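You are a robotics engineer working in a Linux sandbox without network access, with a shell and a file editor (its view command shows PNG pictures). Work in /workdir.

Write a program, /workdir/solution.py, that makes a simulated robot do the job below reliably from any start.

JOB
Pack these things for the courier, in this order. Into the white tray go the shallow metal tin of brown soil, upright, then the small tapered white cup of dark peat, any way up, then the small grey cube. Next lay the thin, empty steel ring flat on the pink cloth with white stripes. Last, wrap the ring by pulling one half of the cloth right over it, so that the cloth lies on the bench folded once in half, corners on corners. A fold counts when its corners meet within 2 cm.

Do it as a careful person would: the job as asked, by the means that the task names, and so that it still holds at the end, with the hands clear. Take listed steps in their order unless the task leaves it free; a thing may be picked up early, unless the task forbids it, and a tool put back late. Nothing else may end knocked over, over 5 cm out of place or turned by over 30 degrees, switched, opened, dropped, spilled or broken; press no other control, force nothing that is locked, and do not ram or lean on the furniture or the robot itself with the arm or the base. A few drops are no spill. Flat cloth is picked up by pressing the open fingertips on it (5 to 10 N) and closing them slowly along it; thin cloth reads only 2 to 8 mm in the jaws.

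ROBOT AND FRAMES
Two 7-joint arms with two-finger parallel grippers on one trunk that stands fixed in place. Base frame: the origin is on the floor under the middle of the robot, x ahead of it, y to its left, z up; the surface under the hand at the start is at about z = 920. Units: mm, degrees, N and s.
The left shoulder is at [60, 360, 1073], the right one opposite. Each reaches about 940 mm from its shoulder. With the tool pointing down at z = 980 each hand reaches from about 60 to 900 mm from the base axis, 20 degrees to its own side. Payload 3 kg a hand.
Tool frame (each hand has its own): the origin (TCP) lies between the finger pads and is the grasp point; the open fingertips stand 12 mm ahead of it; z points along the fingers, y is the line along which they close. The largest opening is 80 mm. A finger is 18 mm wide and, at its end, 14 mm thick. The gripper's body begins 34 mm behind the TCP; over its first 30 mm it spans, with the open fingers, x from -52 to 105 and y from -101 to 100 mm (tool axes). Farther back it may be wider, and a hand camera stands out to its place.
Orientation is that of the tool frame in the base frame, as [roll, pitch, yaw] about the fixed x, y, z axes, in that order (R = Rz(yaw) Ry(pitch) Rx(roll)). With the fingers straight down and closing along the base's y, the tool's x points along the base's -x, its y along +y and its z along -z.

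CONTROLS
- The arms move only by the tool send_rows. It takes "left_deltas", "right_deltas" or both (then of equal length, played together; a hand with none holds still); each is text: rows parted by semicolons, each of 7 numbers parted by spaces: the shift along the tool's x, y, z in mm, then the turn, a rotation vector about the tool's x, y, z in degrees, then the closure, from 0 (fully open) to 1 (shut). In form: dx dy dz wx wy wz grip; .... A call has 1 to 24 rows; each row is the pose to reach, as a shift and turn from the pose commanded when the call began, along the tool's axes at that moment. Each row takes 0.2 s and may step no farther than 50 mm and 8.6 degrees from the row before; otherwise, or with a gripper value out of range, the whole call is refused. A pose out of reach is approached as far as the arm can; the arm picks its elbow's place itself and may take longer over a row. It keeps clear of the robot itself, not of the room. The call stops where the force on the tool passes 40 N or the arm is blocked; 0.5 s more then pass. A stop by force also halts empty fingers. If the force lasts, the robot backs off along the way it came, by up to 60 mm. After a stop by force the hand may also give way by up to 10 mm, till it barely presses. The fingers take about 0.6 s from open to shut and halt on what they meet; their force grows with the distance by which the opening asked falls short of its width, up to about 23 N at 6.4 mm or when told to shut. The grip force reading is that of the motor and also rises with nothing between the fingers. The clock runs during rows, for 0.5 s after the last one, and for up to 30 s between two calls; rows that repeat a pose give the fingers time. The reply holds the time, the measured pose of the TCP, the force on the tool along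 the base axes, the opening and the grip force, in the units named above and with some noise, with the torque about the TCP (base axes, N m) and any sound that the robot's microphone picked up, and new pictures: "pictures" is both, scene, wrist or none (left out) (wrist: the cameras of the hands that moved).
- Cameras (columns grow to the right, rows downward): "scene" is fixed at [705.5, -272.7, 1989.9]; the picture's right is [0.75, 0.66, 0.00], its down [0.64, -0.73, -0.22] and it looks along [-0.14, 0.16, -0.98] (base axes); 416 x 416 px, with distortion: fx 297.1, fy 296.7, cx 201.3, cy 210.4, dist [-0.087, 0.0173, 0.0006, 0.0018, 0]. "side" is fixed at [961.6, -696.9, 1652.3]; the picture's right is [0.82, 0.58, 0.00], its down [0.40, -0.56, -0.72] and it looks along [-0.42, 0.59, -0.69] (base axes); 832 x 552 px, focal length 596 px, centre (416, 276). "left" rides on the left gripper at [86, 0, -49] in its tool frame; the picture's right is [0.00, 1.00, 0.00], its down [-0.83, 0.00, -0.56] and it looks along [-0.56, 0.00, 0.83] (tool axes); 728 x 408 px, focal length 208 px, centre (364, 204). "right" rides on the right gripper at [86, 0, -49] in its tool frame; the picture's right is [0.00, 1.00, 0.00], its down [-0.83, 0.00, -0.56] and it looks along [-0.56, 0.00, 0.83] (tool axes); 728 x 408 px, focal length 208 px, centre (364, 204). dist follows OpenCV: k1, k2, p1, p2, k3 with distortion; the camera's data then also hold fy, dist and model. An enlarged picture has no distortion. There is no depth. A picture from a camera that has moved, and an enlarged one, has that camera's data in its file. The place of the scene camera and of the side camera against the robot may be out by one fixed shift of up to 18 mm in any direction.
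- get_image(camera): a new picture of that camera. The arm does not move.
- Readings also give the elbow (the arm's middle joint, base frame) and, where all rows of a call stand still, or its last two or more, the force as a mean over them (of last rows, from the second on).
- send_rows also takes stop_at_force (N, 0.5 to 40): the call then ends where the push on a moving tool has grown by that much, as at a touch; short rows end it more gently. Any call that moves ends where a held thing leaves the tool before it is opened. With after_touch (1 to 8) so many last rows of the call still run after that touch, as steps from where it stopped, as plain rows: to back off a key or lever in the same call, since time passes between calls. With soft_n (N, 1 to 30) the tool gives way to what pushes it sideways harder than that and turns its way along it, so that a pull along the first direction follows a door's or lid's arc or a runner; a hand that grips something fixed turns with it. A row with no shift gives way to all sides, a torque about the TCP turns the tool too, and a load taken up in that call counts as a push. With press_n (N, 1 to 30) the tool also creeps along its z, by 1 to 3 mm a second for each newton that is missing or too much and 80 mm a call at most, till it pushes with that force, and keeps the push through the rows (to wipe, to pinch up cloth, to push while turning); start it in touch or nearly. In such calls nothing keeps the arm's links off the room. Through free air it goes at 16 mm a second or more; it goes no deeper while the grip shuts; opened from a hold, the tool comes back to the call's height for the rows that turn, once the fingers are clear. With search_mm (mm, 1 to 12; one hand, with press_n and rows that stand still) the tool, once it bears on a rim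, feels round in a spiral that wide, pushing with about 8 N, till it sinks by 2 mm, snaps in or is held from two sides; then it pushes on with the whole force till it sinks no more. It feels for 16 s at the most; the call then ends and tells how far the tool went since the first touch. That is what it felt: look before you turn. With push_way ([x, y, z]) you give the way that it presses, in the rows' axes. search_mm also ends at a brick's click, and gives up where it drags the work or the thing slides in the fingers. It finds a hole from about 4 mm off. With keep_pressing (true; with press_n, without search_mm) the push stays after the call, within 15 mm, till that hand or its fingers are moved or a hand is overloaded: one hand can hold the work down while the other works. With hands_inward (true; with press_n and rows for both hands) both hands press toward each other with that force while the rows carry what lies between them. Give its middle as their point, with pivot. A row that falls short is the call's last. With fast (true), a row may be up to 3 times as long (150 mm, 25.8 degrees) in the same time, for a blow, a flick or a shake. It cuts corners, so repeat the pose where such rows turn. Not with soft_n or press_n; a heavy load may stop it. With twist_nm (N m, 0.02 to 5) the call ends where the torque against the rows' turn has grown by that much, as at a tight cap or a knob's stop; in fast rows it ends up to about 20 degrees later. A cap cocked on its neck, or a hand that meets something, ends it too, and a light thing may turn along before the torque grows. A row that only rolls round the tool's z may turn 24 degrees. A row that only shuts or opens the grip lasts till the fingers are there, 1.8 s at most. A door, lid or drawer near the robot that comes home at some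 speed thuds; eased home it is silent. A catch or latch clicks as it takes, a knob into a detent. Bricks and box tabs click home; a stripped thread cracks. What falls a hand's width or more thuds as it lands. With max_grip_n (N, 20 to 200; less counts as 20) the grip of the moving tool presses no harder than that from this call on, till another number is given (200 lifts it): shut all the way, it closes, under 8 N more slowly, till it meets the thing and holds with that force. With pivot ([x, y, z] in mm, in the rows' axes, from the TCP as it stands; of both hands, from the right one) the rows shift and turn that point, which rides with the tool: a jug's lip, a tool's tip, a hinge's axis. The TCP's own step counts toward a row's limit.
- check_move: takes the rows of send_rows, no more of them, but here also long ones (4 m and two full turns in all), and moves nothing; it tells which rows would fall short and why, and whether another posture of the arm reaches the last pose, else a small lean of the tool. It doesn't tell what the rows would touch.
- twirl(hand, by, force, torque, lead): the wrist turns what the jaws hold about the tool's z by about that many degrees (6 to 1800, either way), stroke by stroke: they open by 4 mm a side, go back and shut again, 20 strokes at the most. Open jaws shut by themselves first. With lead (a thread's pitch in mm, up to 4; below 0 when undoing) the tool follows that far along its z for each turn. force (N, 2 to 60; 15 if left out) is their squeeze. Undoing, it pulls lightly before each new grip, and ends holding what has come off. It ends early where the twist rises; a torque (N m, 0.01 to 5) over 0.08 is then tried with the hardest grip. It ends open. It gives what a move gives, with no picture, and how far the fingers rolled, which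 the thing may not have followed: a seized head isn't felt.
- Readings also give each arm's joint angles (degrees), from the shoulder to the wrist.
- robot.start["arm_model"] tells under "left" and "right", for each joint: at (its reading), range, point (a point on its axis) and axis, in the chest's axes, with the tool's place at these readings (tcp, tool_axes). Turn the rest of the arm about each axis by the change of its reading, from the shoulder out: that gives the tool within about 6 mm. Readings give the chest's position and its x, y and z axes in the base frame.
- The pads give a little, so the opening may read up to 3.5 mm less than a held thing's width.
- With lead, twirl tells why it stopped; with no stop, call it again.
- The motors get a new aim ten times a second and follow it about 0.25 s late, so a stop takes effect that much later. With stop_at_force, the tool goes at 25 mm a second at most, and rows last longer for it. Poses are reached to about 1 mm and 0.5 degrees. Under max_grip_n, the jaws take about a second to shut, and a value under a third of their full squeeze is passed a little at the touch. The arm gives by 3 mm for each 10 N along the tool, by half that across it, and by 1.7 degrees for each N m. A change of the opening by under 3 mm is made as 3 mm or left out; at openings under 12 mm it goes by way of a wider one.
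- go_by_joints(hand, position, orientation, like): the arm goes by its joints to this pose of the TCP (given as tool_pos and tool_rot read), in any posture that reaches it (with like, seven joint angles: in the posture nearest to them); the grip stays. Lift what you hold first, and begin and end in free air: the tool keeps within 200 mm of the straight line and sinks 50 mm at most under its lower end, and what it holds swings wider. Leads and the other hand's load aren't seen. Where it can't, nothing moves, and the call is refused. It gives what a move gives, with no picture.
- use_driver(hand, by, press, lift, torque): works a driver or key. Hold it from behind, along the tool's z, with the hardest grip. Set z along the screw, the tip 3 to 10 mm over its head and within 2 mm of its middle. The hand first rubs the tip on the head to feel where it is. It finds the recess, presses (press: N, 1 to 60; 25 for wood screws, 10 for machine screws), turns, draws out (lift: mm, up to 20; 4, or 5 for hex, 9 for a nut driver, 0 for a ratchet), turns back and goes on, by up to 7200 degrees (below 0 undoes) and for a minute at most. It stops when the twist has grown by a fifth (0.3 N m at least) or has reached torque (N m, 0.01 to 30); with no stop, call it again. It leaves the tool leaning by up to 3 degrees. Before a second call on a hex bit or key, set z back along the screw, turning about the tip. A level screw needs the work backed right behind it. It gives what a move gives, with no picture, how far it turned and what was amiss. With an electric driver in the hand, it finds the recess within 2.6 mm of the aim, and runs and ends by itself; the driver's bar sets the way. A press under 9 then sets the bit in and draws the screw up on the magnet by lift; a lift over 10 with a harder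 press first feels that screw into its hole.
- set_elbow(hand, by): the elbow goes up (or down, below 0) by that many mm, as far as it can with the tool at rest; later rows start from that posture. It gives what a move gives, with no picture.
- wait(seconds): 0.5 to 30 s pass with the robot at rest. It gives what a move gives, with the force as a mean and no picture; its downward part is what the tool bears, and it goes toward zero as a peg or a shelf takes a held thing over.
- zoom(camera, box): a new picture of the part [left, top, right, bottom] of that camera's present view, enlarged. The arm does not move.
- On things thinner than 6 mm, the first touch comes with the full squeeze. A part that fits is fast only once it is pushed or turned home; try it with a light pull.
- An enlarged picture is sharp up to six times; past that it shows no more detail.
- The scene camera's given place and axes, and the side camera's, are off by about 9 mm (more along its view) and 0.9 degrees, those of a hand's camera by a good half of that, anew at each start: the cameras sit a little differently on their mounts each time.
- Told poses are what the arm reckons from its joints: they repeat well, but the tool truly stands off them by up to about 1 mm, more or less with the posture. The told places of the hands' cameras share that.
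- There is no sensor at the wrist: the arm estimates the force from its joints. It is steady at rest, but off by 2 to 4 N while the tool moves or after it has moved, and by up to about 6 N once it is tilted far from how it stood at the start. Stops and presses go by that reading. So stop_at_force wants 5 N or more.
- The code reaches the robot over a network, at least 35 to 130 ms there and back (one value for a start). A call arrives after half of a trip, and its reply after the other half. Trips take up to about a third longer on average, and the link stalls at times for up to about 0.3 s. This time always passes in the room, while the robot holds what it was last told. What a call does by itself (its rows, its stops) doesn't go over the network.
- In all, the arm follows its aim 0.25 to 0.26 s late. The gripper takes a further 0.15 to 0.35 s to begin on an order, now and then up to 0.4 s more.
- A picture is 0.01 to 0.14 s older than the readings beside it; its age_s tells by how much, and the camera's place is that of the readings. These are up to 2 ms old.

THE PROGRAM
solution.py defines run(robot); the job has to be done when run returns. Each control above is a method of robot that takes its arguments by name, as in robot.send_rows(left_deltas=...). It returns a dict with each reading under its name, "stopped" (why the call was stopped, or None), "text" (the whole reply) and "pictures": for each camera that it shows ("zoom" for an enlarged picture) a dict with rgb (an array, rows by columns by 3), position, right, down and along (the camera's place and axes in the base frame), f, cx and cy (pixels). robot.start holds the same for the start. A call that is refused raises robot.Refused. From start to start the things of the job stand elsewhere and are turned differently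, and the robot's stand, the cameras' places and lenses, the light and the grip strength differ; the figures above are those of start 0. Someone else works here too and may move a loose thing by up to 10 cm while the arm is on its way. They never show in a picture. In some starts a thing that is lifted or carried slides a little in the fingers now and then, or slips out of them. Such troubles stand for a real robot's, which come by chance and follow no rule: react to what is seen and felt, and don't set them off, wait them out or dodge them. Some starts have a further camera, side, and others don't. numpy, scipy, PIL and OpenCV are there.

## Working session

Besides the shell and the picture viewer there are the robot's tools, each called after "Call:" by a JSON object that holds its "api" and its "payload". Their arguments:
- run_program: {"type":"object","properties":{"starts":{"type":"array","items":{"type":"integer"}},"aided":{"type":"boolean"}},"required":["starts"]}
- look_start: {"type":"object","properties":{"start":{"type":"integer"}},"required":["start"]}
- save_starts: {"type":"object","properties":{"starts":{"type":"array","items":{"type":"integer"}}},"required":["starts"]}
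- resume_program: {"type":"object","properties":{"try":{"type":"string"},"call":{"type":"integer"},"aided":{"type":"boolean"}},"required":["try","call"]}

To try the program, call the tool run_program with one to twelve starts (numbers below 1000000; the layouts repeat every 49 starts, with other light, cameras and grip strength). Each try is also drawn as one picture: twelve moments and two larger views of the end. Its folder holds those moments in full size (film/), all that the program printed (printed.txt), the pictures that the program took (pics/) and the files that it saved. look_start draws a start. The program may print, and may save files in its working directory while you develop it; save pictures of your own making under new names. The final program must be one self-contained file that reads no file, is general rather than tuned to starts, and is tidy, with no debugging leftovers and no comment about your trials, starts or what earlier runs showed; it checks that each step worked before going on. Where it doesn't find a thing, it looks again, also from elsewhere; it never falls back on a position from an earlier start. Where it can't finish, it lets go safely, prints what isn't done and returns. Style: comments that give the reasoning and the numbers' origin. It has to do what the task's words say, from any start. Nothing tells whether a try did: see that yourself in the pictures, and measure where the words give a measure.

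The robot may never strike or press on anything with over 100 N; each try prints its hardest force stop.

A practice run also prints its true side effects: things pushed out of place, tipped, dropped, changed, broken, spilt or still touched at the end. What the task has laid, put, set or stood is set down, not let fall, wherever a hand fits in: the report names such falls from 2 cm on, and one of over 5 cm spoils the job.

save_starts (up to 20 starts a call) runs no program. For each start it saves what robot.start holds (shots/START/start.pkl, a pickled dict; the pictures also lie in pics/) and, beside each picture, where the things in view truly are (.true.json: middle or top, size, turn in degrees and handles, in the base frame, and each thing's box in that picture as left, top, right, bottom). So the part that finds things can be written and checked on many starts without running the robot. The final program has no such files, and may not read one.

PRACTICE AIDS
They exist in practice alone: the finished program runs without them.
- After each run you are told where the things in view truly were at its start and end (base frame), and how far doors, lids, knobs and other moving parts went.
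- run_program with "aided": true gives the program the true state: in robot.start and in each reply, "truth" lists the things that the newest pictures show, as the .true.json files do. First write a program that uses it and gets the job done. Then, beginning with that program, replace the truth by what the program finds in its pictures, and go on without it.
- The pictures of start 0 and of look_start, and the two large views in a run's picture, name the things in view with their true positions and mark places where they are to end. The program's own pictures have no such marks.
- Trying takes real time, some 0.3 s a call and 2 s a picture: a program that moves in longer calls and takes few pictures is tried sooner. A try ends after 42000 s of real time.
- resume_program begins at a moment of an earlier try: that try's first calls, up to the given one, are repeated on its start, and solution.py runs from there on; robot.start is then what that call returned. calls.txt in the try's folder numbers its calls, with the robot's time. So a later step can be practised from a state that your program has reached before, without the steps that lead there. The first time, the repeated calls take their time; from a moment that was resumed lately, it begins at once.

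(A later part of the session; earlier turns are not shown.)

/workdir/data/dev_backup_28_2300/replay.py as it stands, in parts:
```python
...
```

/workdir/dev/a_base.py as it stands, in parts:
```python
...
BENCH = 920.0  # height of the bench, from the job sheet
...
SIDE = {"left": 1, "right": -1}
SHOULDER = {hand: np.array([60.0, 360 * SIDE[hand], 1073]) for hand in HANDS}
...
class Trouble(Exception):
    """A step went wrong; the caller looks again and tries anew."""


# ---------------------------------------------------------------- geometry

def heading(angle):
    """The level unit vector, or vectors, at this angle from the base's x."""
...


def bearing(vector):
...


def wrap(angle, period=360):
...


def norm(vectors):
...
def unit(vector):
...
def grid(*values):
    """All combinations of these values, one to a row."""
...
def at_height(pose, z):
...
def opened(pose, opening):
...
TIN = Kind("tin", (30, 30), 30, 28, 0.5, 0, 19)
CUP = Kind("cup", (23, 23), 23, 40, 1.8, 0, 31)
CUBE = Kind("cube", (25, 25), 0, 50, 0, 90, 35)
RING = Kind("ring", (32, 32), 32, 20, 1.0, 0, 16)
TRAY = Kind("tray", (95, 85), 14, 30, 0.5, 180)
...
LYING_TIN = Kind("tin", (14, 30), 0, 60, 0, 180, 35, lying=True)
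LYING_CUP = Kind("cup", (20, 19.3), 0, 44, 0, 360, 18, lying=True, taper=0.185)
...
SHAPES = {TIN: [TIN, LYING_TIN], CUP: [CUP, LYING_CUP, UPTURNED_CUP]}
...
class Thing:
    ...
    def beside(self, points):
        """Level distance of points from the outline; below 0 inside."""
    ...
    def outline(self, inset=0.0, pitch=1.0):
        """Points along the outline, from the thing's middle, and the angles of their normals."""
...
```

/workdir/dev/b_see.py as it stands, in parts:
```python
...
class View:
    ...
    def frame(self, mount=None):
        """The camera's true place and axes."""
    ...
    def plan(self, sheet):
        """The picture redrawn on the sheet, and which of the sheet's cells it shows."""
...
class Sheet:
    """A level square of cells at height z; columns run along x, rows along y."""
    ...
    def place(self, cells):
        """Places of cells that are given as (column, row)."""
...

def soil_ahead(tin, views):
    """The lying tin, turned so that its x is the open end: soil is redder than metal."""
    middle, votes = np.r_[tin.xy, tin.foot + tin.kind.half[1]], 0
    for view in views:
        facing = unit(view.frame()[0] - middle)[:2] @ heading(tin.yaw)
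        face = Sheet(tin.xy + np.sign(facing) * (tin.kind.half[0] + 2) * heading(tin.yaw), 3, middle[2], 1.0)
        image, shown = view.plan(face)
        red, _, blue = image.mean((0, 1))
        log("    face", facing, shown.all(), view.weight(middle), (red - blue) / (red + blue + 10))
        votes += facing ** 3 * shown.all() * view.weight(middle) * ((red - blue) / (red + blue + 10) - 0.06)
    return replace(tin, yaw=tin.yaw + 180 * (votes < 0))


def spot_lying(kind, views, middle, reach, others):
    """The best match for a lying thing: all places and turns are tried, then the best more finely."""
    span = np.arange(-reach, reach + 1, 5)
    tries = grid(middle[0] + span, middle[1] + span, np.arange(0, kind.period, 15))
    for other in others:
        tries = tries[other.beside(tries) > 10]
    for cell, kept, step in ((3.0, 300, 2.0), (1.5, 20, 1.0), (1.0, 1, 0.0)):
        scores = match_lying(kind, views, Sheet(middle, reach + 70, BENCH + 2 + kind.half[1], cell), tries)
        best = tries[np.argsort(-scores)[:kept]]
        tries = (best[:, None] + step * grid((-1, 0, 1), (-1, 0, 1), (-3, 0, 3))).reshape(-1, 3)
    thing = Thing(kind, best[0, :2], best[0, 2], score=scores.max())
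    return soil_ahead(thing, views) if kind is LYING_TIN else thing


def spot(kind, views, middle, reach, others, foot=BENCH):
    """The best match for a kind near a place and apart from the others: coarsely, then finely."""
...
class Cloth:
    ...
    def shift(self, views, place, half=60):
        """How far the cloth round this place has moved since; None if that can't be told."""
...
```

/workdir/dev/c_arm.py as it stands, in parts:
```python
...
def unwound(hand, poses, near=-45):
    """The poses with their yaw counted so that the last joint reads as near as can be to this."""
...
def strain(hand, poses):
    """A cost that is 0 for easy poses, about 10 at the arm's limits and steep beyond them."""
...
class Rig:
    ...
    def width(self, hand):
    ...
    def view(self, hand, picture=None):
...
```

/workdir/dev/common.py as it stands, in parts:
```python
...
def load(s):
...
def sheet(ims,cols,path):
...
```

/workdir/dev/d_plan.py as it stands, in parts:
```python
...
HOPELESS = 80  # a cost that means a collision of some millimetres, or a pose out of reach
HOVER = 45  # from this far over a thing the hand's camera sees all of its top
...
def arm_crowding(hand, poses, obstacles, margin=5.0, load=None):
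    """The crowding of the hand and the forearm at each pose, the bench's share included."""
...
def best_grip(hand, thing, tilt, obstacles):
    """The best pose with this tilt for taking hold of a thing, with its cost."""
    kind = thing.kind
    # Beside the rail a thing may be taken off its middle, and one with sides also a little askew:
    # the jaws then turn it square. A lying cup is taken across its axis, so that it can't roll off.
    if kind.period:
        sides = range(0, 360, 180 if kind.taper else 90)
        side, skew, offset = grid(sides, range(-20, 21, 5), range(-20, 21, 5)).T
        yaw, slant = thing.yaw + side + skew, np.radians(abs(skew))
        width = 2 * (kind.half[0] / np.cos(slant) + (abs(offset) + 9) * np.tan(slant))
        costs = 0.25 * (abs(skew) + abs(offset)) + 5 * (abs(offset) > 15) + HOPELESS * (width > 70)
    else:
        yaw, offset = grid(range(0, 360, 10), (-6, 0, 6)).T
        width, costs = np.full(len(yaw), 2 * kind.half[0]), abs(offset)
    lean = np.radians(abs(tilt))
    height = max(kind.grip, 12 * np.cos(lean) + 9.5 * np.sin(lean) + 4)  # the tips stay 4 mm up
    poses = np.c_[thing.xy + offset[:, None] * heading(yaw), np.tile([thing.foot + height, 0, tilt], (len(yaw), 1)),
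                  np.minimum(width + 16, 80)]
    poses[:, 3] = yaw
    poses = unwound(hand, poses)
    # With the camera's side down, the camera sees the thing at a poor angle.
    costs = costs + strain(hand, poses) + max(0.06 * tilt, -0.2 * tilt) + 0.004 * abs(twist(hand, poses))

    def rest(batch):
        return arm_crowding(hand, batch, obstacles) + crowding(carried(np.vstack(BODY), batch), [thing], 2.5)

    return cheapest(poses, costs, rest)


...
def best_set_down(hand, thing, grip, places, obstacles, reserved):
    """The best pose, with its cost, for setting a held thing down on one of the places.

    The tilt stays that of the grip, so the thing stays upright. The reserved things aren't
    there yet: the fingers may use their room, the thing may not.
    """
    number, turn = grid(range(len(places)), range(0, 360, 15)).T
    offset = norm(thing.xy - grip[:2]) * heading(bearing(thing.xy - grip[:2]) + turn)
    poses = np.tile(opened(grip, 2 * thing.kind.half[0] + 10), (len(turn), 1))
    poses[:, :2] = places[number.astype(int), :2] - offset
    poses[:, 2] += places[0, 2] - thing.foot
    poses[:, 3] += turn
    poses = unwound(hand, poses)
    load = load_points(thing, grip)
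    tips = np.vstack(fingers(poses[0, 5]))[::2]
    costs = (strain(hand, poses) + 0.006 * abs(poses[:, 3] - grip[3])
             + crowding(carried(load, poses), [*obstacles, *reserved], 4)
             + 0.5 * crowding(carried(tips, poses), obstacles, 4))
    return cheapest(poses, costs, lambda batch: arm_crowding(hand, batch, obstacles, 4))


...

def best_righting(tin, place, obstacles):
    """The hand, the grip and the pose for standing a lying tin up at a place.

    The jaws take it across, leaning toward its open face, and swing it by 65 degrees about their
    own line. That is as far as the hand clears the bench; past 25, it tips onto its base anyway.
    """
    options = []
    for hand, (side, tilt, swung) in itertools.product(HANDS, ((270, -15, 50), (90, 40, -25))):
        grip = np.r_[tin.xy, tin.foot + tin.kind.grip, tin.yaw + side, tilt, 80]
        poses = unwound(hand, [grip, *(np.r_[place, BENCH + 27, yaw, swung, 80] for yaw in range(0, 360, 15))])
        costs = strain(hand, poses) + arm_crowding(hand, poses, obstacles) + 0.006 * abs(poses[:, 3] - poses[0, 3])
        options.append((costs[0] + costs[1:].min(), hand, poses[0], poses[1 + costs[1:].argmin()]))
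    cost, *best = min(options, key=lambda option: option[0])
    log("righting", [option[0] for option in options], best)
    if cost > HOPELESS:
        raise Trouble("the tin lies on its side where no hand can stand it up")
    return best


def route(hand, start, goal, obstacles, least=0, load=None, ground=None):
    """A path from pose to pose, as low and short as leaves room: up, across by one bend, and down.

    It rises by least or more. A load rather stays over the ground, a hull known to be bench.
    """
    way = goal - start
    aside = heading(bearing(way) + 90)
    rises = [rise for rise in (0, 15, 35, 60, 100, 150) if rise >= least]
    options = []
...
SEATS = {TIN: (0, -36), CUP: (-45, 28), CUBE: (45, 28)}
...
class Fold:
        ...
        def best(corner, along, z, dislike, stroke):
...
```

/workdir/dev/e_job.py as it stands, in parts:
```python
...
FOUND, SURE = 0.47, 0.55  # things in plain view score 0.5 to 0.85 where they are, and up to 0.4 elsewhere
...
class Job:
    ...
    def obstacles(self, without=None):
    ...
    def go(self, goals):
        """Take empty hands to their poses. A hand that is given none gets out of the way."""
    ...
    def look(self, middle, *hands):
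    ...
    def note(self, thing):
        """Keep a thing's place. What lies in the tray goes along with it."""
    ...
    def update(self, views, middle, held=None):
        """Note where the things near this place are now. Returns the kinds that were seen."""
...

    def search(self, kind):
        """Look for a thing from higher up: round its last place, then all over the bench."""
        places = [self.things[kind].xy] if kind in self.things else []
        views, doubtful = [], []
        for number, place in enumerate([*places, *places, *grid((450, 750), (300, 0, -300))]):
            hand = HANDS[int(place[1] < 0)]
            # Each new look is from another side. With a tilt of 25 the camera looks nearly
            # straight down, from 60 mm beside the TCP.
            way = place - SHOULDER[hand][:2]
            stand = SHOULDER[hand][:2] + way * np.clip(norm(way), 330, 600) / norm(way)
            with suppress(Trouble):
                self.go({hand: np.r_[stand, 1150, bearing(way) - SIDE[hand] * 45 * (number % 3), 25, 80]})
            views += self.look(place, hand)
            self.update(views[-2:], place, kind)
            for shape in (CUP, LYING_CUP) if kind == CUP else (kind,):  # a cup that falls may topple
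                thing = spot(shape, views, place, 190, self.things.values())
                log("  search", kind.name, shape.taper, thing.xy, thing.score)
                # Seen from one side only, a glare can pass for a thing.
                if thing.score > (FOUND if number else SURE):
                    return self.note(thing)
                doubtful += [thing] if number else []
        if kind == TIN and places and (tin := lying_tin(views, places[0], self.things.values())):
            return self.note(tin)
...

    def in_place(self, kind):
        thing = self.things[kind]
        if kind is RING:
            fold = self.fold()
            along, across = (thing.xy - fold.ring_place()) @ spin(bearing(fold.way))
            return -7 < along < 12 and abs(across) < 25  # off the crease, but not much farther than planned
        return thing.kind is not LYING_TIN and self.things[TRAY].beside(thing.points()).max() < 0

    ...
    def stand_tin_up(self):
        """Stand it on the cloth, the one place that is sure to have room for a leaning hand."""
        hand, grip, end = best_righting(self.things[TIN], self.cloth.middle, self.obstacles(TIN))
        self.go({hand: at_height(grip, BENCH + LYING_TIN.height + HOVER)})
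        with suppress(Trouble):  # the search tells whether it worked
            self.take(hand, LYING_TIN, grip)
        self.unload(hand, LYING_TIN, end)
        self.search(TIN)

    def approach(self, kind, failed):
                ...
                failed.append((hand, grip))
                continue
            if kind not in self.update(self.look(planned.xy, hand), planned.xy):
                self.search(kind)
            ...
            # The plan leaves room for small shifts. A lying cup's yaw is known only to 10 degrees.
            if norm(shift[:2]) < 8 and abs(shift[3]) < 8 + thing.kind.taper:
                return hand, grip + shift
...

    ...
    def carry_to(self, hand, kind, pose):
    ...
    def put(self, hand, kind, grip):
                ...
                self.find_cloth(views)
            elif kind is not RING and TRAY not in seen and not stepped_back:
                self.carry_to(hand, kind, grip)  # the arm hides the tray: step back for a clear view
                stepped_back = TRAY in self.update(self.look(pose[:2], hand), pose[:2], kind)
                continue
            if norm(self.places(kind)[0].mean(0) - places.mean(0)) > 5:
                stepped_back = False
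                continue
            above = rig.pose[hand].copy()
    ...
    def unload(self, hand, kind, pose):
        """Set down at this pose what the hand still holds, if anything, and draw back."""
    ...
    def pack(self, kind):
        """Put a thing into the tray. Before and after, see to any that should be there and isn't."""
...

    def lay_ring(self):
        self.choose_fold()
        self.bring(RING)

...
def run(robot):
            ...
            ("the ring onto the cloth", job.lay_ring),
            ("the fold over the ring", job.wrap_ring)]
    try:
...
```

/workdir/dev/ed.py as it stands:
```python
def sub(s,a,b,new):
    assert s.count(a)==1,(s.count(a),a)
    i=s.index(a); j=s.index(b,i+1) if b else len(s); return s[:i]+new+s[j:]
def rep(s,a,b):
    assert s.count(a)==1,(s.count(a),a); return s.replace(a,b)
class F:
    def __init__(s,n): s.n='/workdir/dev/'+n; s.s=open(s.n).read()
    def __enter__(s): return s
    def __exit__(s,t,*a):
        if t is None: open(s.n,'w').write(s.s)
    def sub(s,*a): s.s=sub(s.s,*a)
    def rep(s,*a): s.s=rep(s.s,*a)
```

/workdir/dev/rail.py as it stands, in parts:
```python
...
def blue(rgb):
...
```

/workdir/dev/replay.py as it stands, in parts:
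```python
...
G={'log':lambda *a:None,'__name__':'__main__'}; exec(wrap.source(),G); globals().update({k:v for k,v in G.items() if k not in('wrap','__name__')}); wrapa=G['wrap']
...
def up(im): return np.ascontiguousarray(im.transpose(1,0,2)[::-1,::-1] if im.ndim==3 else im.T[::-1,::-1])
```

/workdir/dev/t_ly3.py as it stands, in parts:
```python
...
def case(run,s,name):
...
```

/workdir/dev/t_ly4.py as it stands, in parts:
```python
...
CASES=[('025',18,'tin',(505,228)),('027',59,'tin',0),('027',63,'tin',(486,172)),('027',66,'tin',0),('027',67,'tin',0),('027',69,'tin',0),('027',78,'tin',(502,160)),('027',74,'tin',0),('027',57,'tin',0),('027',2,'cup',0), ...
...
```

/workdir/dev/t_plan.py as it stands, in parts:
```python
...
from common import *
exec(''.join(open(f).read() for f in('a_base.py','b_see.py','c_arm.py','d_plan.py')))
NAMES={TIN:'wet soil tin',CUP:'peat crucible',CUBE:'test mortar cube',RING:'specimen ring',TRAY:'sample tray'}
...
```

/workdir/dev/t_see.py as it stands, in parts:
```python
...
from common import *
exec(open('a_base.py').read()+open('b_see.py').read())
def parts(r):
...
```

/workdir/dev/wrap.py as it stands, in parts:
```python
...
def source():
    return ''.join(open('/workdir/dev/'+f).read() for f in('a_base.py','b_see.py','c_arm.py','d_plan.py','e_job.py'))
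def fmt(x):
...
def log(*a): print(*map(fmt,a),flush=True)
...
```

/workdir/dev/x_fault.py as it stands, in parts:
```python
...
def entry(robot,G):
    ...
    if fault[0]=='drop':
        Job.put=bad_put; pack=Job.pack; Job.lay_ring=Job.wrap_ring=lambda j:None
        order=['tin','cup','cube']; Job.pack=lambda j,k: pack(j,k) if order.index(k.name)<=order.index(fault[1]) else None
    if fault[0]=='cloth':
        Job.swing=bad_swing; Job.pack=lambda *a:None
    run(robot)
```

View /workdir/view/a.png

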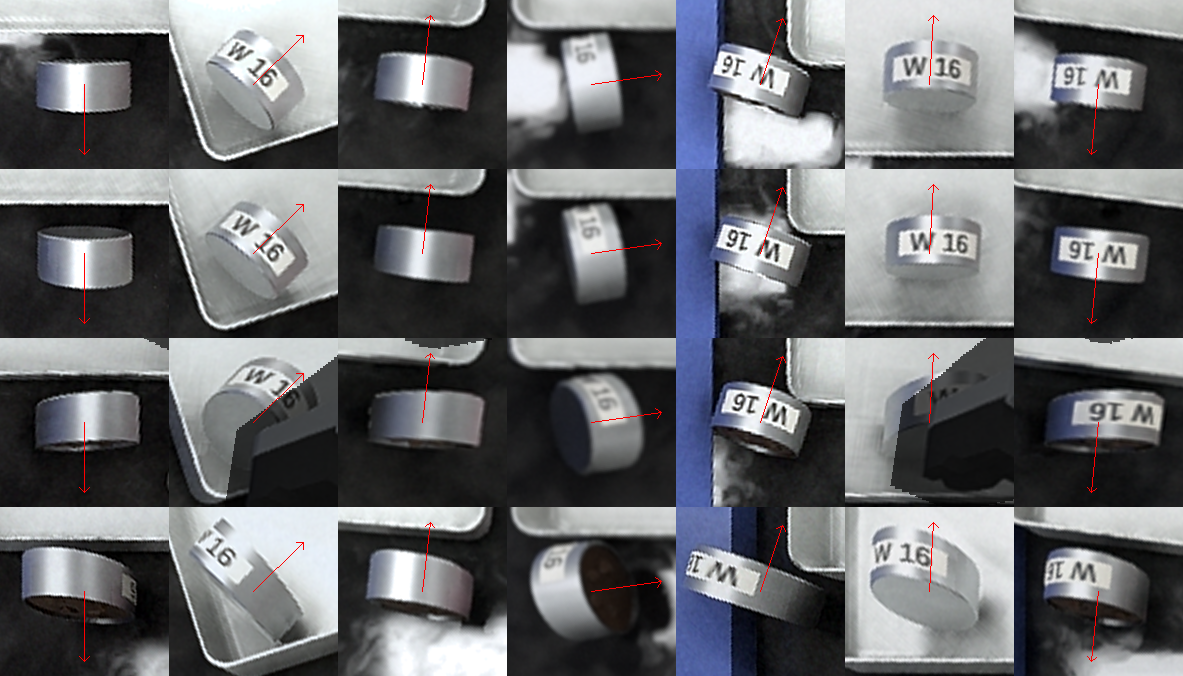

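```bash
cd /workdir/dev; cat > /tmp/p.py <<'E'
from ed import *
with F('b_see.py') as f:
    f.sub("def soil_ahead(","def spot_lying(",'''def soil_ahead(tin, view):
    """The lying tin, turned so that its x is the open end, by the colour of the end that faces the camera."""
    yaw = tin.yaw + 180 * ((view.frame()[0][:2] - tin.xy) @ heading(tin.yaw) < 0)
    face = Sheet(tin.xy + (tin.kind.half[0] + 2) * heading(yaw), 4, tin.foot + tin.kind.half[1], 1.0)
    r, g, b = view.plan(face)[0].mean((0, 1))
    log("    face", r, g, b, min(r - g, g - b) / (r + 5))
    # In soil each channel is a tenth over the next; the metal base mirrors grey, pink or blue.
    return replace(tin, yaw=yaw + 180 * (min(r - g, g - b) < 0.04 * (r + 5)))


''')
    f.rep('''    thing = Thing(kind, best[0, :2], best[0, 2], score=scores.max())
    return soil_ahead(thing, views) if kind is LYING_TIN else thing
''','''    return Thing(kind, best[0, :2], best[0, 2], score=scores.max())
''')
with F('d_plan.py') as f:
    f.rep("180 if kind.taper else 90","180 if kind.lying else 90")
    f.rep("(kind.half[0] / np.cos(slant)","(kind.half[1] / np.cos(slant)")
    f.rep("np.full(len(yaw), 2 * kind.half[0])","np.full(len(yaw), 2 * kind.half[1])")
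    f.rep("opened(grip, 2 * thing.kind.half[0] + 10)","opened(grip, 2 * thing.kind.half[1] + 10)")
    f.sub("def best_righting(","def route(",'''def best_peek(tin, obstacles):
    """The hand and the pose over a lying tin from which the camera sees one of its ends."""
    def cost(option):
        hand, pose = option
        return strain(hand, pose) + arm_crowding(hand, pose[None], obstacles)[0]

    return min(((hand, unwound(hand, np.r_[tin.xy, tin.foot + tin.kind.height + HOVER, tin.yaw + side, 0, 80]))
                for hand in HANDS for side in (0, 180)), key=cost)


def best_righting(tin, place, obstacles):
    """The hand, the grip and the pose for standing a lying tin up at a place.

    The jaws take it across and swing it about their own line, as far as the hand clears the bench.
    Past 25 degrees it tips onto its base anyway; the farther it is swung, the softer it settles.
    """
    options = []
    for hand, (side, tilt, swung) in itertools.product(HANDS, ((180, -15, 50), (180, 0, 50), (0, 40, -25), (0, 20, -25))):
        grip = np.r_[tin.xy, tin.foot + tin.kind.grip, tin.yaw + side, tilt, 2 * tin.kind.half[1] + 14]
        poses = unwound(hand, [grip, *(np.r_[place, BENCH + 27, yaw, swung, 80] for yaw in range(0, 360, 15))])
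        costs = strain(hand, poses) + 0.006 * abs(poses[:, 3] - poses[0, 3]) - 0.1 * abs(swung - tilt)
        tight = arm_crowding(hand, poses[:1], obstacles)[0]
        ends = costs[1:] + arm_crowding(hand, poses[1:], obstacles)
        if tight < 25:  # a finger that comes within a millimetre of the tray's wall would catch it
            options.append((costs[0] + tight + ends.min(), hand, poses[0], poses[1 + ends.argmin()]))
    cost, *best = min(options, key=lambda option: option[0], default=[np.inf])
    log("righting", [option[0] for option in options], best)
    if cost > HOPELESS:
        raise Trouble("the tin lies on its side where no hand can stand it up")
    return best


''')
with F('e_job.py') as f:
    f.sub("            for shape in (CUP, LYING_CUP) if","    def in_place(",'''            thing = max((spot(shape, views, place, 190, self.things.values()) for shape in SHAPES.get(kind, [kind])),
                        key=lambda thing: thing.score)
            log("  search", kind.name, thing.kind.lying, thing.kind.rim, thing.xy, thing.yaw, thing.score)
            # Seen from one side only, a glare can pass for a thing.
            if thing.score > (FOUND if number else SURE):
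                return self.note(thing)
            doubtful += [thing] if number else []
        # White on white, a fallen cup shows little of its outline. The jaws will tell whether it is there.
        thing = max(doubtful, key=lambda thing: thing.score)
        if thing.score < 0.85 * FOUND or TRAY not in self.things or self.things[TRAY].beside(thing.xy) < 0:
            raise Trouble(f"the {kind.name} is not to be seen")
        self.note(thing)

''')
    f.sub("        hand, grip, end = best_righting(","        with suppress(Trouble):  # the search",'''        tin = self.things[TIN]
        hand, pose = best_peek(tin, self.obstacles(TIN))
        self.go({hand: pose})
        views = self.look(tin.xy, hand)
        if TIN not in self.update(views, tin.xy) or norm(self.things[TIN].xy - tin.xy) > 15:
            return self.search(TIN)
        hand, grip, end = best_righting(soil_ahead(self.things[TIN], views[0]), self.cloth.middle, self.obstacles(TIN))
        self.go({hand: at_height(grip, pose[2])})
''')
    f.rep("abs(shift[3]) < 8 + thing.kind.taper:","abs(shift[3]) < 8 + 10 * thing.kind.lying:")
    f.s=f.s.replace("kind.half[0]","kind.half[1]")
    f.rep('''            elif kind is not RING and TRAY not in seen and not stepped_back:
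                self.carry_to(hand, kind, grip)  # the arm hides the tray: step back for a clear view
                stepped_back = TRAY in self.update(self.look(pose[:2], hand), pose[:2], kind)
                continue
''','''            elif kind is not RING and TRAY not in seen and not stepped_back:
                self.carry_to(hand, kind, grip)  # the arm may hide the tray: step back for a clear view
                stepped_back = TRAY in self.update(self.look(pose[:2], hand), pose[:2], kind)
                if not stepped_back:
                    raise Lost("the tray is not where it was")
                continue
''')
    f.rep('''                if self.rig.load[hand] is None or self.rig.width(hand) > kind.half[1]:  # it did not just slip
                    failed.append((hand, grip))
                self.unload(hand, kind, grip)  # back where it came from
                self.search(kind)
''','''                slipped = self.rig.load[hand] is not None and self.rig.width(hand) < kind.half[1]
                if not slipped and not isinstance(trouble, Lost):
                    failed.append((hand, grip))
                self.unload(hand, kind, grip)  # back where it came from
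                self.search(TRAY if isinstance(trouble, Lost) else kind)
''')
with F('a_base.py') as f:
    f.rep('''tries anew."""
''','''tries anew."""


class Lost(Trouble):
    """The tray has gone from where it was."""
''')
E
PYTHONPATH=. python /tmp/p.py; cat > t_ly6.py <<'E'
from t_ly3 import *
import replay
from t_ly4 import CASES
for c in CASES[:7]:
    V,T,O,p=case(*c[:3]); t=np.array(c[3] or T['centre'][:2]); print(c)
    a=spot(LYING_TIN,V[:8],t,20,O)
    replay.G['log']=lambda *a: print(*[('%.2f'%x if isinstance(x,float) else x) for x in a],end=' ')
    for v in V[:8:2]:
        fa=unit(v.frame()[0]-np.r_[a.xy,950])[:2]@heading(a.yaw)
        if abs(fa)>0.19: print(round(fa,2), soil_ahead(a,v).yaw%360)
    replay.G['log']=lambda *a:None
E
OMP_NUM_THREADS=2 python t_ly6.py; grep -n "FALLEN\|lying_tin\|half\[0\]" [a-e]_*.py
```

```text
('025', 18, 'tin', (505, 228))
    face 35.23 29.89 27.91 0.05 -0.28 180.0
('027', 59, 'tin', 0)
    face 143.37 148.33 147.51 -0.03 0.28 315.0
    face 132.48 136.52 135.95 -0.03 0.29 315.0
    face 125.11 129.51 128.86 -0.03 0.61 315.0
('027', 63, 'tin', (486, 172))
    face 84.35 83.96 83.94 0.00 -0.2 354.0
('027', 66, 'tin', 0)
    face 27.41 28.99 35.98 -0.22 0.43 279.0
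    face 24.85 18.42 14.84 0.12 -0.53 279.0
('027', 67, 'tin', 0)
    face 72.12 70.53 70.49 0.00 0.22 342.0
('027', 69, 'tin', 0)
    face 120.59 124.12 123.04 -0.03 -0.28 357.0
    face 114.78 117.88 116.84 -0.03 -0.2 357.0
    face 79.26 81.26 84.02 -0.03 -0.4 357.0
    face 138.47 141.93 141.96 -0.02 -0.46 357.0
('027', 78, 'tin', (502, 160))
    face 43.59 40.04 39.31 0.01 -0.2 354.0
    face 32.77 28.78 27.23 0.04 -0.27 174.0
b_see.py:314:    face = Sheet(tin.xy + (tin.kind.half[0] + 2) * heading(yaw), 4, tin.foot + tin.kind.half[1], 1.0)
d_plan.py:214:    room = np.subtract(TRAY.half, TRAY_WALL + kind.half[0] + 5)
d_plan.py:280:        return self.middle + (RING.half[0] + 10) * self.way
```

```bash
cd /workdir/dev; cat t_lie.py | head -20; cat > t_ly7.py <<'E'
from t_ly3 import *
import t_lie
ims=[]
for s in (269,103):
    V,T=t_lie.case(s,49,'peat crucible'); print(T,len(V))
    a=spot(LYING_CUP,V,np.array(T['centre'][:2]),10,[]); print(a)
    sh=Sheet(T['centre'],120,BENCH+20,1.0)
    for v in V[:4]:
        im,m=v.plan(sh); ims.append(up(np.where(m[...,None],im,im//3)))
sheet(ims,4,'/workdir/view/a.png')
E
OMP_NUM_THREADS=2 python t_ly7.py | cut -c1-400
```

```text
from replay import *
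CASES=[(52,49,'peat crucible'),(103,49,'peat crucible'),(211,49,'peat crucible'),(269,49,'peat crucible'),(269,29,'wet soil tin'),(269,69,'test mortar cube'),(211,29,'wet soil tin')]
def case(s,n,name):
    C,V=views_of(f'/workdir/data/runs/022_{s}.pkl'); T=[t for t in C[n][2]['truth'] if t['name']==name][0]
    return [V[i] for i in (n-5,n-4,n-1,n)],T
if __name__=='__main__':
    cols=[]
    for c in CASES:
        V,T=case(*c); sh=Sheet(T['centre'],55,T['centre'][2],0.65)
        cols.append(np.vstack([up(np.where(m[...,None],im,im//3)) for im,m in (v.plan(sh) for v in V[:1]+V[2:])]))
    sheet(cols,7,'/workdir/view/a.png')
{'name': 'peat crucible', 'centre': [642.0, 128.0, 942.0], 'size': [46.0, 44.0, 40.0], 'yaw': -158.0, 'tilt': 79, 'foot_top_z': [910.0, 974.0]} 4
Thing(kind=Kind(name='cup', half=(20, 19.3), corner=0, height=44, rim=0, period=360, grip=18, lying=True, taper=0.185), xy=array([642., 128.]), yaw=np.float64(81.0), foot=920.0, score=np.float64(0.35743580438303185))
{'name': 'peat crucible', 'centre': [474.0, 190.0, 938.0], 'size': [46.0, 44.0, 40.0], 'yaw': -165.0, 'tilt': 79, 'foot_top_z': [906.0, 970.0]} 4
Thing(kind=Kind(name='cup', half=(20, 19.3), corner=0, height=44, rim=0, period=360, grip=18, lying=True, taper=0.185), xy=array([474., 189.]), yaw=np.float64(135.0), foot=920.0, score=np.float64(0.6093428543960082))
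```

View /workdir/view/a.png

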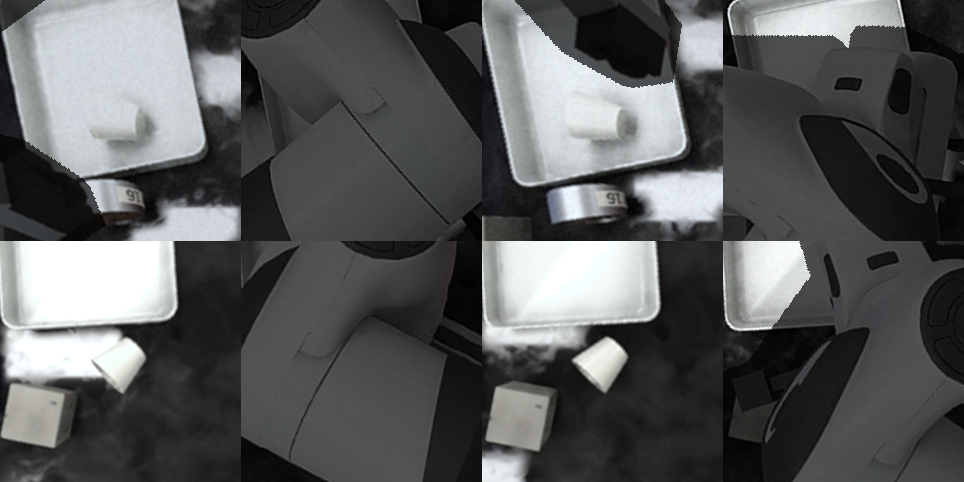

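```bash
cd /workdir/dev; cat > t_ly7.py <<'E'
from t_ly3 import *
import t_lie
for c in [('027',s,'cup') for s in (2,5,80,82)]+[('022',s,'cup') for s in (52,103,211,269)]:
    if c[0]=='022':
        V,T=t_lie.case(c[1],49,'peat crucible'); C=pickle.load(open(f'/workdir/data/runs/022_{c[1]}.pkl','rb')); TT={}
        for n in range(50):
            for t in C[n][2].get('truth',[]): TT[t['name']]=t
        O=[Thing(k,np.array(TT[n]['centre'][:2]),TT[n]['yaw']) for k,n in((TIN,'wet soil tin'),(TRAY,'sample tray'))]
    else: V,T,O,p=case(*c)
    tray=[o for o in O if o.kind is TRAY][0]
    for n in (4,16):
      print(c,n,'in' if tray.beside(np.array(T['centre']))<0 else 'out',[ (round(float(a.score),2),int(norm(a.xy-T['centre'][:2])),int(tray.beside(a.xy))) for a in (spot(k,V[:n],tray.xy,55,O,TRAY_FLOOR) for k in SHAPES[CUP][1:])])
E
OMP_NUM_THREADS=2 python t_ly7.py | cut -c1-400
```

```text
('027', 2, 'cup') 4 out [(0.3, 260, -41), (0.16, 266, -31)]
('027', 2, 'cup') 16 out [(0.3, 239, -70), (0.11, 267, -31)]
('027', 5, 'cup') 4 out [(0.26, 102, -31), (0.14, 175, -29)]
('027', 5, 'cup') 16 out [(0.26, 102, -31), (0.14, 175, -29)]
('027', 80, 'cup') 4 in [(0.32, 36, -69), (0.21, 4, -37)]
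('027', 80, 'cup') 16 in [(0.3, 97, -34), (0.2, 4, -36)]
('027', 82, 'cup') 4 out [(0.25, 112, -71), (0.12, 140, -48)]
('027', 82, 'cup') 16 out [(0.25, 112, -71), (0.12, 140, -48)]
('022', 52, 'cup') 4 out [(0.2, 280, -34), (0.09, 263, -45)]
('022', 52, 'cup') 16 out [(0.2, 280, -34), (0.09, 263, -45)]
('022', 103, 'cup') 4 out [(0.29, 203, -36), (0.12, 190, -39)]
('022', 103, 'cup') 16 out [(0.29, 203, -36), (0.12, 190, -39)]
('022', 211, 'cup') 4 out [(0.21, 205, -21), (0.12, 193, -32)]
('022', 211, 'cup') 16 out [(0.21, 205, -21), (0.12, 193, -32)]
('022', 269, 'cup') 4 in [(0.36, 0, -53), (0.19, 15, -44)]
('022', 269, 'cup') 16 in [(0.36, 0, -53), (0.19, 15, -44)]
```

```bash
cd /workdir/dev; cat > /tmp/p.py <<'E'
from ed import *
with F('e_job.py') as f:
    f.sub("    def search(self, kind):","    def in_place(",'''    def look_down(self, place, number=0):
        """Look at a place from high up; with each number from another side."""
        hand = HANDS[int(place[1] < 0)]
        way = place - SHOULDER[hand][:2]
        stand = SHOULDER[hand][:2] + way * np.clip(norm(way), 330, 600) / norm(way)
        with suppress(Trouble):  # from wherever the hand gets to, it still sees much
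            # With a tilt of 25 the camera looks nearly straight down, from 60 mm beside the TCP.
            self.go({hand: np.r_[stand, 1150, bearing(way) - SIDE[hand] * 45 * (number % 3), 25, 80]})
        return self.look(place, hand)

    def search(self, kind):
        """Look for a thing, standing or fallen: round its last place, then all over the bench."""
        places = [self.things[kind].xy] if kind in self.things else []
        views, doubtful = [], []
        for number, place in enumerate([*places, *places, *grid((450, 750), (300, 0, -300))]):
            views += self.look_down(place, number)
            self.update(views[-2:], place, kind)
            thing = max((spot(shape, views, place, 190, self.things.values()) for shape in SHAPES.get(kind, [kind])),
                        key=lambda thing: thing.score)
            log("  search", kind.name, thing.kind.lying, thing.kind.rim, thing.xy, thing.yaw, thing.score)
            # Seen from one side only, a glare can pass for a thing.
            if thing.score > (FOUND if number else SURE):
                return self.note(thing)
            doubtful += [thing] if number else []
        # White on white, a lying cup shows only part of its outline. The bare tray scores up to 0.3.
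        if kind == CUP and TRAY in self.things:
            thing = spot(LYING_CUP, views, self.things[TRAY].xy, 70, self.things.values())
            log("  in tray", thing.xy, thing.score)
            if thing.score > 0.32:
                print("The cup is nowhere else, and shows faintly at the tray.")
                return self.note(thing)
        thing = max(doubtful, key=lambda thing: thing.score)
        if thing.score < 0.85 * FOUND:
            raise Trouble(f"the {kind.name} is not to be seen")
        print(f"The {kind.name} shows only faintly.")
        return self.note(thing)

''')
    f.rep('''    def lay_ring(self):
''','''    def check_tray(self):
        """A last look at the tray, as the arms have worked beside it since it was packed."""
        place = self.things[TRAY].xy
        seen = self.update(self.look_down(place), place)
        for kind in (TRAY, *SEATS):
            if kind not in seen:
                self.search(kind)
        self.pack(CUBE)

    def lay_ring(self):
''')
    f.rep('''job.wrap_ring)]''','''job.wrap_ring),
            ("the last look at the tray", job.check_tray)]''')
with F('x_fault.py') as f:
    f.rep("Job.lay_ring=Job.wrap_ring=lambda j:None","Job.lay_ring=Job.wrap_ring=Job.check_tray=lambda j:None")
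    f.rep("Job.pack=lambda *a:None","Job.pack=Job.check_tray=lambda *a:None")
E
PYTHONPATH=. python /tmp/p.py; python wrap.py; cat faults.json; cat ../solution.py; cat rep.py; python -m pyflakes --version; python build.py
```

```text
frozen
{"57": ["drop", "tin", -10], "59": ["drop", "tin", -5], "63": ["drop", "tin", 5], "66": ["drop", "tin", 9], "67": ["drop", "tin", 14], "69": ["drop", "tin", -15], "74": ["drop", "tin", 19], "78": ["drop", "tin", 1], "2": ["drop", "cup", 12], "5": ["drop", "cup", 8], "80": ["drop", "cup", -6], "82": ["drop", "cup", 4]}import sys; sys.path.insert(0,'/workdir/dev'); import wrap, x_fault
def run(robot): wrap.go(robot, x_fault.entry)
"""Short report on a batch: python rep.py 018"""
import sys,glob,pickle,shutil,numpy as np,os
np.set_printoptions(precision=0,suppress=True,linewidth=200)
for d in sorted(glob.glob('/workdir/runs/%s_*'%sys.argv[1])):
    s=int(d.split('start')[1]); L=open(d+'/log.txt').read().split('\n')
    print('==',s,'(layout %d)'%(s%49),'done',sum(l.startswith('Done') for l in L),'calls',max([0]+[int(l.split()[0][1:]) for l in L if l.startswith('    #')]),[l for l in L if l.startswith('wall')])
    for l in L:
        if l.startswith(('Trying','Not done','Traceback','insets','  over','widths','short','cloth found')) or 'Error' in l or ('stopped' in l and 'force on the tool changed' not in l and 'left the tool' not in l) or 'out of reach' in l:
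            if l.startswith('short') and float(l.split()[1])<3: continue
            if l.startswith('widths') and min(eval(l[7:]))>1.4: continue
            print('   ',l.replace('np.float64','')[:170])
    print('    checks failed',sum('check' in l and 'fall short' in l for l in L))
    if os.path.exists(d+'/calls.pkl'):
        shutil.copy(d+'/calls.pkl','/workdir/data/runs/%s_%d.pkl'%(sys.argv[1],s))
        C=pickle.load(open(d+'/calls.pkl','rb')); K=[t['own_corners'] for c in C for t in c[2].get('truth',[]) if 'own_corners' in t]
        if K:
            K=np.array(K[-1]); P=min([[(0,1),(2,3)],[(0,2),(1,3)],[(0,3),(1,2)]],key=lambda p:sum(np.linalg.norm(K[a]-K[b]) for a,b in p))
            print('    TRUE MISS',[(K[a]-K[b],round(np.linalg.norm(K[a]-K[b]),1)) for a,b in P].__repr__().replace('array','').replace('np.float64',''))
1786 lines, longest 122
python3.13: No module named pyflakes
```

```bash
cd /workdir; cp dev/final.py solution.py
```

```text
(no output)
```

Call:
{"api": "run_program", "payload": {"starts": [22,26,30]}}

```text
start 22: the program ran to its end; ended at 145 s after 108 calls; force stops 0; side effects: none; picture: runs/028_start22/film.png
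truly, at the start (base frame, mm): wet soil tin middle [387.0, 197.0, 934.0], turned -127.0 degrees; sample tray middle [591.0, 180.0, 935.0], turned -90.0 degrees; peat crucible middle [410.0, 94.0, 940.0], turned -58.0 degrees; test mortar cube middle [448.0, 290.0, 945.0], turned -90.0 degrees; specimen ring middle [785.0, -259.0, 930.0], turned -121.0 degrees; dish cloth middle [561.0, -121.0, 921.0], its own corners [[405.0, 37.0, 921.0], [403.0, -265.0, 921.0], [707.0, -274.0, 921.0], [709.0, 29.0, 921.0]], 100% lying open; island right side top [650.0, -50.0, 920.0], turned -90.0 degrees; rubber bung middle [751.0, 240.0, 934.0], turned -90.0 degrees
truly, at the end (base frame, mm): wet soil tin middle [558.0, 174.0, 938.0], turned -172.0 degrees; sample tray middle [591.0, 180.0, 935.0], turned -90.0 degrees; peat crucible middle [621.0, 153.0, 944.0], turned -28.0 degrees; test mortar cube middle [610.0, 227.0, 949.0], turned -90.0 degrees; specimen ring middle [524.0, -117.0, 931.0], turned -120.0 degrees; dish cloth middle [491.0, -119.0, 925.0], its own corners [[419.0, 38.0, 921.0], [415.0, -265.0, 921.0], [408.0, -259.0, 928.0], [425.0, 32.0, 925.0]], 51% lying open; island right side top [650.0, -50.0, 920.0], turned -90.0 degrees; rubber bung middle [751.0, 240.0, 934.0], turned -90.0 degrees; red clay sample bag middle [920.0, 180.0, 929.0]
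truly, parts that move: core cabinet left drawer slides from 0 (shut) to 360 (open) mm: 0 at the start, 0 to 0 on the way, 0 at the end; core cabinet right drawer slides from 0 (shut) to 360 (open) mm: 0 at the start, 0 to 0 on the way, 0 at the end
Done: finding the things.
Done: the tin into the tray.
Done: the cup into the tray.
Done: the cube into the tray.
Done: the ring onto the cloth.
Done: the fold over the ring.
Done: the last look at the tray.

start 26: the program ran to its end; ended at 207 s after 139 calls; force stops 1, the hardest at 40 N; side effects: none; picture: runs/028_start26/film.png
truly, at the start (base frame, mm): wet soil tin middle [488.0, 199.0, 934.0], turned -39.0 degrees; sample tray middle [687.0, 208.0, 935.0], turned 110.0 degrees; peat crucible middle [480.0, 108.0, 940.0], turned -120.0 degrees; test mortar cube middle [536.0, 290.0, 945.0], turned -90.0 degrees; specimen ring middle [838.0, -244.0, 930.0], turned -107.0 degrees; dish cloth middle [611.0, -121.0, 921.0], its own corners [[455.0, 37.0, 921.0], [453.0, -265.0, 921.0], [757.0, -274.0, 921.0], [759.0, 29.0, 921.0]], 100% lying open; island right side top [700.0, -50.0, 920.0], turned -90.0 degrees; rubber bung middle [838.0, 240.0, 934.0], turned -90.0 degrees
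truly, at the end (base frame, mm): wet soil tin middle [661.0, 185.0, 938.0], turned -54.0 degrees; sample tray middle [688.0, 208.0, 935.0], turned 110.0 degrees; peat crucible middle [735.0, 200.0, 944.0], turned -75.0 degrees; test mortar cube middle [685.0, 258.0, 949.0], turned -75.0 degrees; specimen ring middle [575.0, -117.0, 931.0], turned -108.0 degrees; dish cloth middle [542.0, -119.0, 925.0], its own corners [[470.0, 39.0, 921.0], [468.0, -265.0, 921.0], [467.0, -259.0, 932.0], [474.0, 32.0, 925.0]], 50% lying open; island right side top [700.0, -50.0, 920.0], turned -90.0 degrees; rubber bung middle [838.0, 240.0, 934.0], turned -90.0 degrees; red clay sample bag middle [970.0, 180.0, 929.0]
truly, parts that move: core cabinet left drawer slides from 0 (shut) to 360 (open) mm: 0 at the start, 0 to 0 on the way, 0 at the end; core cabinet right drawer slides from 0 (shut) to 360 (open) mm: 0 at the start, 0 to 0 on the way, 0 at the end
Done: finding the things.
Done: the tin into the tray.
Done: the cup into the tray.
Trying again: a move was cut short (stopped in row 6 (left hand): the force on the tool passed its limit at 40 N (the readings are from after the stop); the commanded pose is now the measured one).
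Done: the cube into the tray.
Done: the ring onto the cloth.
Done: the fold over the ring.
Done: the last look at the tray.

start 30: the program ran to its end; ended at 152 s after 104 calls; force stops 0; side effects: none; picture: runs/028_start30/film.png
truly, at the start (base frame, mm): wet soil tin middle [369.0, 325.0, 934.0], turned 88.0 degrees; sample tray middle [581.0, 255.0, 935.0], turned -87.0 degrees; peat crucible middle [382.0, 199.0, 940.0], turned 175.0 degrees; test mortar cube middle [442.0, 301.0, 945.0], turned -99.0 degrees; specimen ring middle [760.0, -100.0, 930.0], turned 163.0 degrees; dish cloth middle [561.0, -71.0, 921.0], its own corners [[405.0, 87.0, 921.0], [403.0, -215.0, 921.0], [707.0, -224.0, 921.0], [709.0, 79.0, 921.0]], 100% lying open; island right side top [650.0, 0.0, 920.0], turned -90.0 degrees; rubber bung middle [740.0, 264.0, 934.0], turned -90.0 degrees
truly, at the end (base frame, mm): wet soil tin middle [543.0, 249.0, 938.0], turned 88.0 degrees; sample tray middle [581.0, 255.0, 935.0], turned -87.0 degrees; peat crucible middle [615.0, 232.0, 944.0], turned 160.0 degrees; test mortar cube middle [597.0, 302.0, 949.0], turned -174.0 degrees; specimen ring middle [525.0, -67.0, 931.0], turned 164.0 degrees; dish cloth middle [492.0, -69.0, 925.0], its own corners [[419.0, 88.0, 921.0], [415.0, -215.0, 921.0], [412.0, -210.0, 924.0], [426.0, 82.0, 924.0]], 50% lying open; island right side top [650.0, 0.0, 920.0], turned -90.0 degrees; rubber bung middle [740.0, 264.0, 934.0], turned -90.0 degrees; red clay sample bag middle [920.0, 230.0, 929.0]
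truly, parts that move: core cabinet left drawer slides from 0 (shut) to 360 (open) mm: 0 at the start, 0 to 0 on the way, 0 at the end; core cabinet right drawer slides from 0 (shut) to 360 (open) mm: 0 at the start, 0 to 0 on the way, 0 at the end
Done: finding the things.
Done: the tin into the tray.
Done: the cup into the tray.
Done: the cube into the tray.
Done: the ring onto the cloth.
Done: the fold over the ring.
Done: the last look at the tray.
```

```bash
cd /workdir; ls runs/028_start26 runs/028_start26/film | head -40; cut -c1-230 runs/028_start26/calls.txt | sed -n 50,100p
```

```text
runs/028_start26:
calls.txt
film
film.png
pics
printed.txt
solution.py

runs/028_start26/film:
00_0s.png
01_15s.png
02_33s.png
03_48s.png
04_70s.png
05_85s.png
06_108s.png
07_122s.png
08_148s.png
09_165s.png
10_196s.png
11_207s.png
50 80.5 s send_rows
51 81.2 s check_move
52 85.0 s send_rows
53 85.1 s get_image
54 85.2 s zoom
55 89.7 s send_rows
56 91.0 s send_rows
57 92.8 s send_rows
58 92.8 s get_image
59 92.9 s zoom
60 100.0 s check_move
61 103.8 s send_rows
62 104.0 s check_move
63 104.1 s get_image
64 104.2 s zoom
65 108.4 s send_rows
66 109.9 s send_rows
67 111.7 s send_rows
68 112.2 s check_move
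69 114.0 s send_rows
70 115.2 s send_rows
71 115.4 s check_move
72 118.0 s send_rows
73 120.2 s send_rows
74 122.2 s send_rows
75 123.7 s send_rows
76 123.8 s check_move
77 127.2 s send_rows
78 127.3 s get_image
79 127.3 s zoom
80 133.3 s check_move
81 136.2 s send_rows
82 136.5 s check_move
83 136.5 s get_image
84 136.6 s zoom
85 140.9 s send_rows
86 142.6 s send_rows
87 144.3 s send_rows
88 144.9 s check_move
89 148.3 s send_rows
90 148.4 s get_image
91 148.5 s zoom
92 152.0 s send_rows
93 153.7 s send_rows
94 155.4 s send_rows
95 155.5 s get_image
96 155.6 s zoom
97 156.8 s check_move
98 157.3 s check_move
99 161.1 s send_rows
100 161.2 s check_move
```

View /workdir/runs/028_start26/film.png

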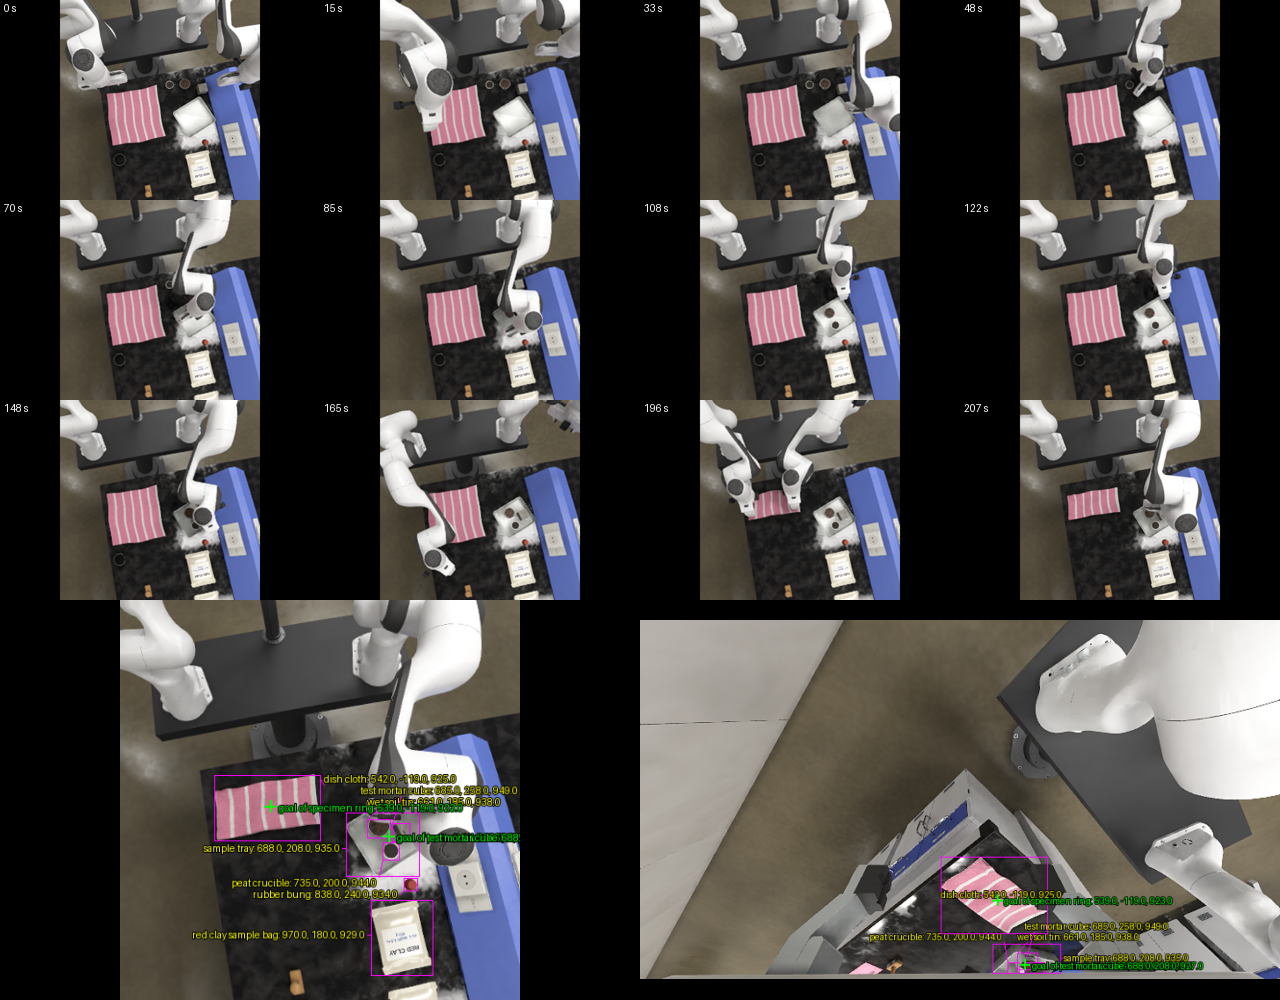

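```bash
cd /workdir; cp solution.py data/fallback028.py; cat > solution.py <<'E'
import sys; sys.path.insert(0,'/workdir/dev'); import wrap, x_fault
def run(robot): wrap.go(robot, x_fault.entry)
E
```

```text
(no output)
```

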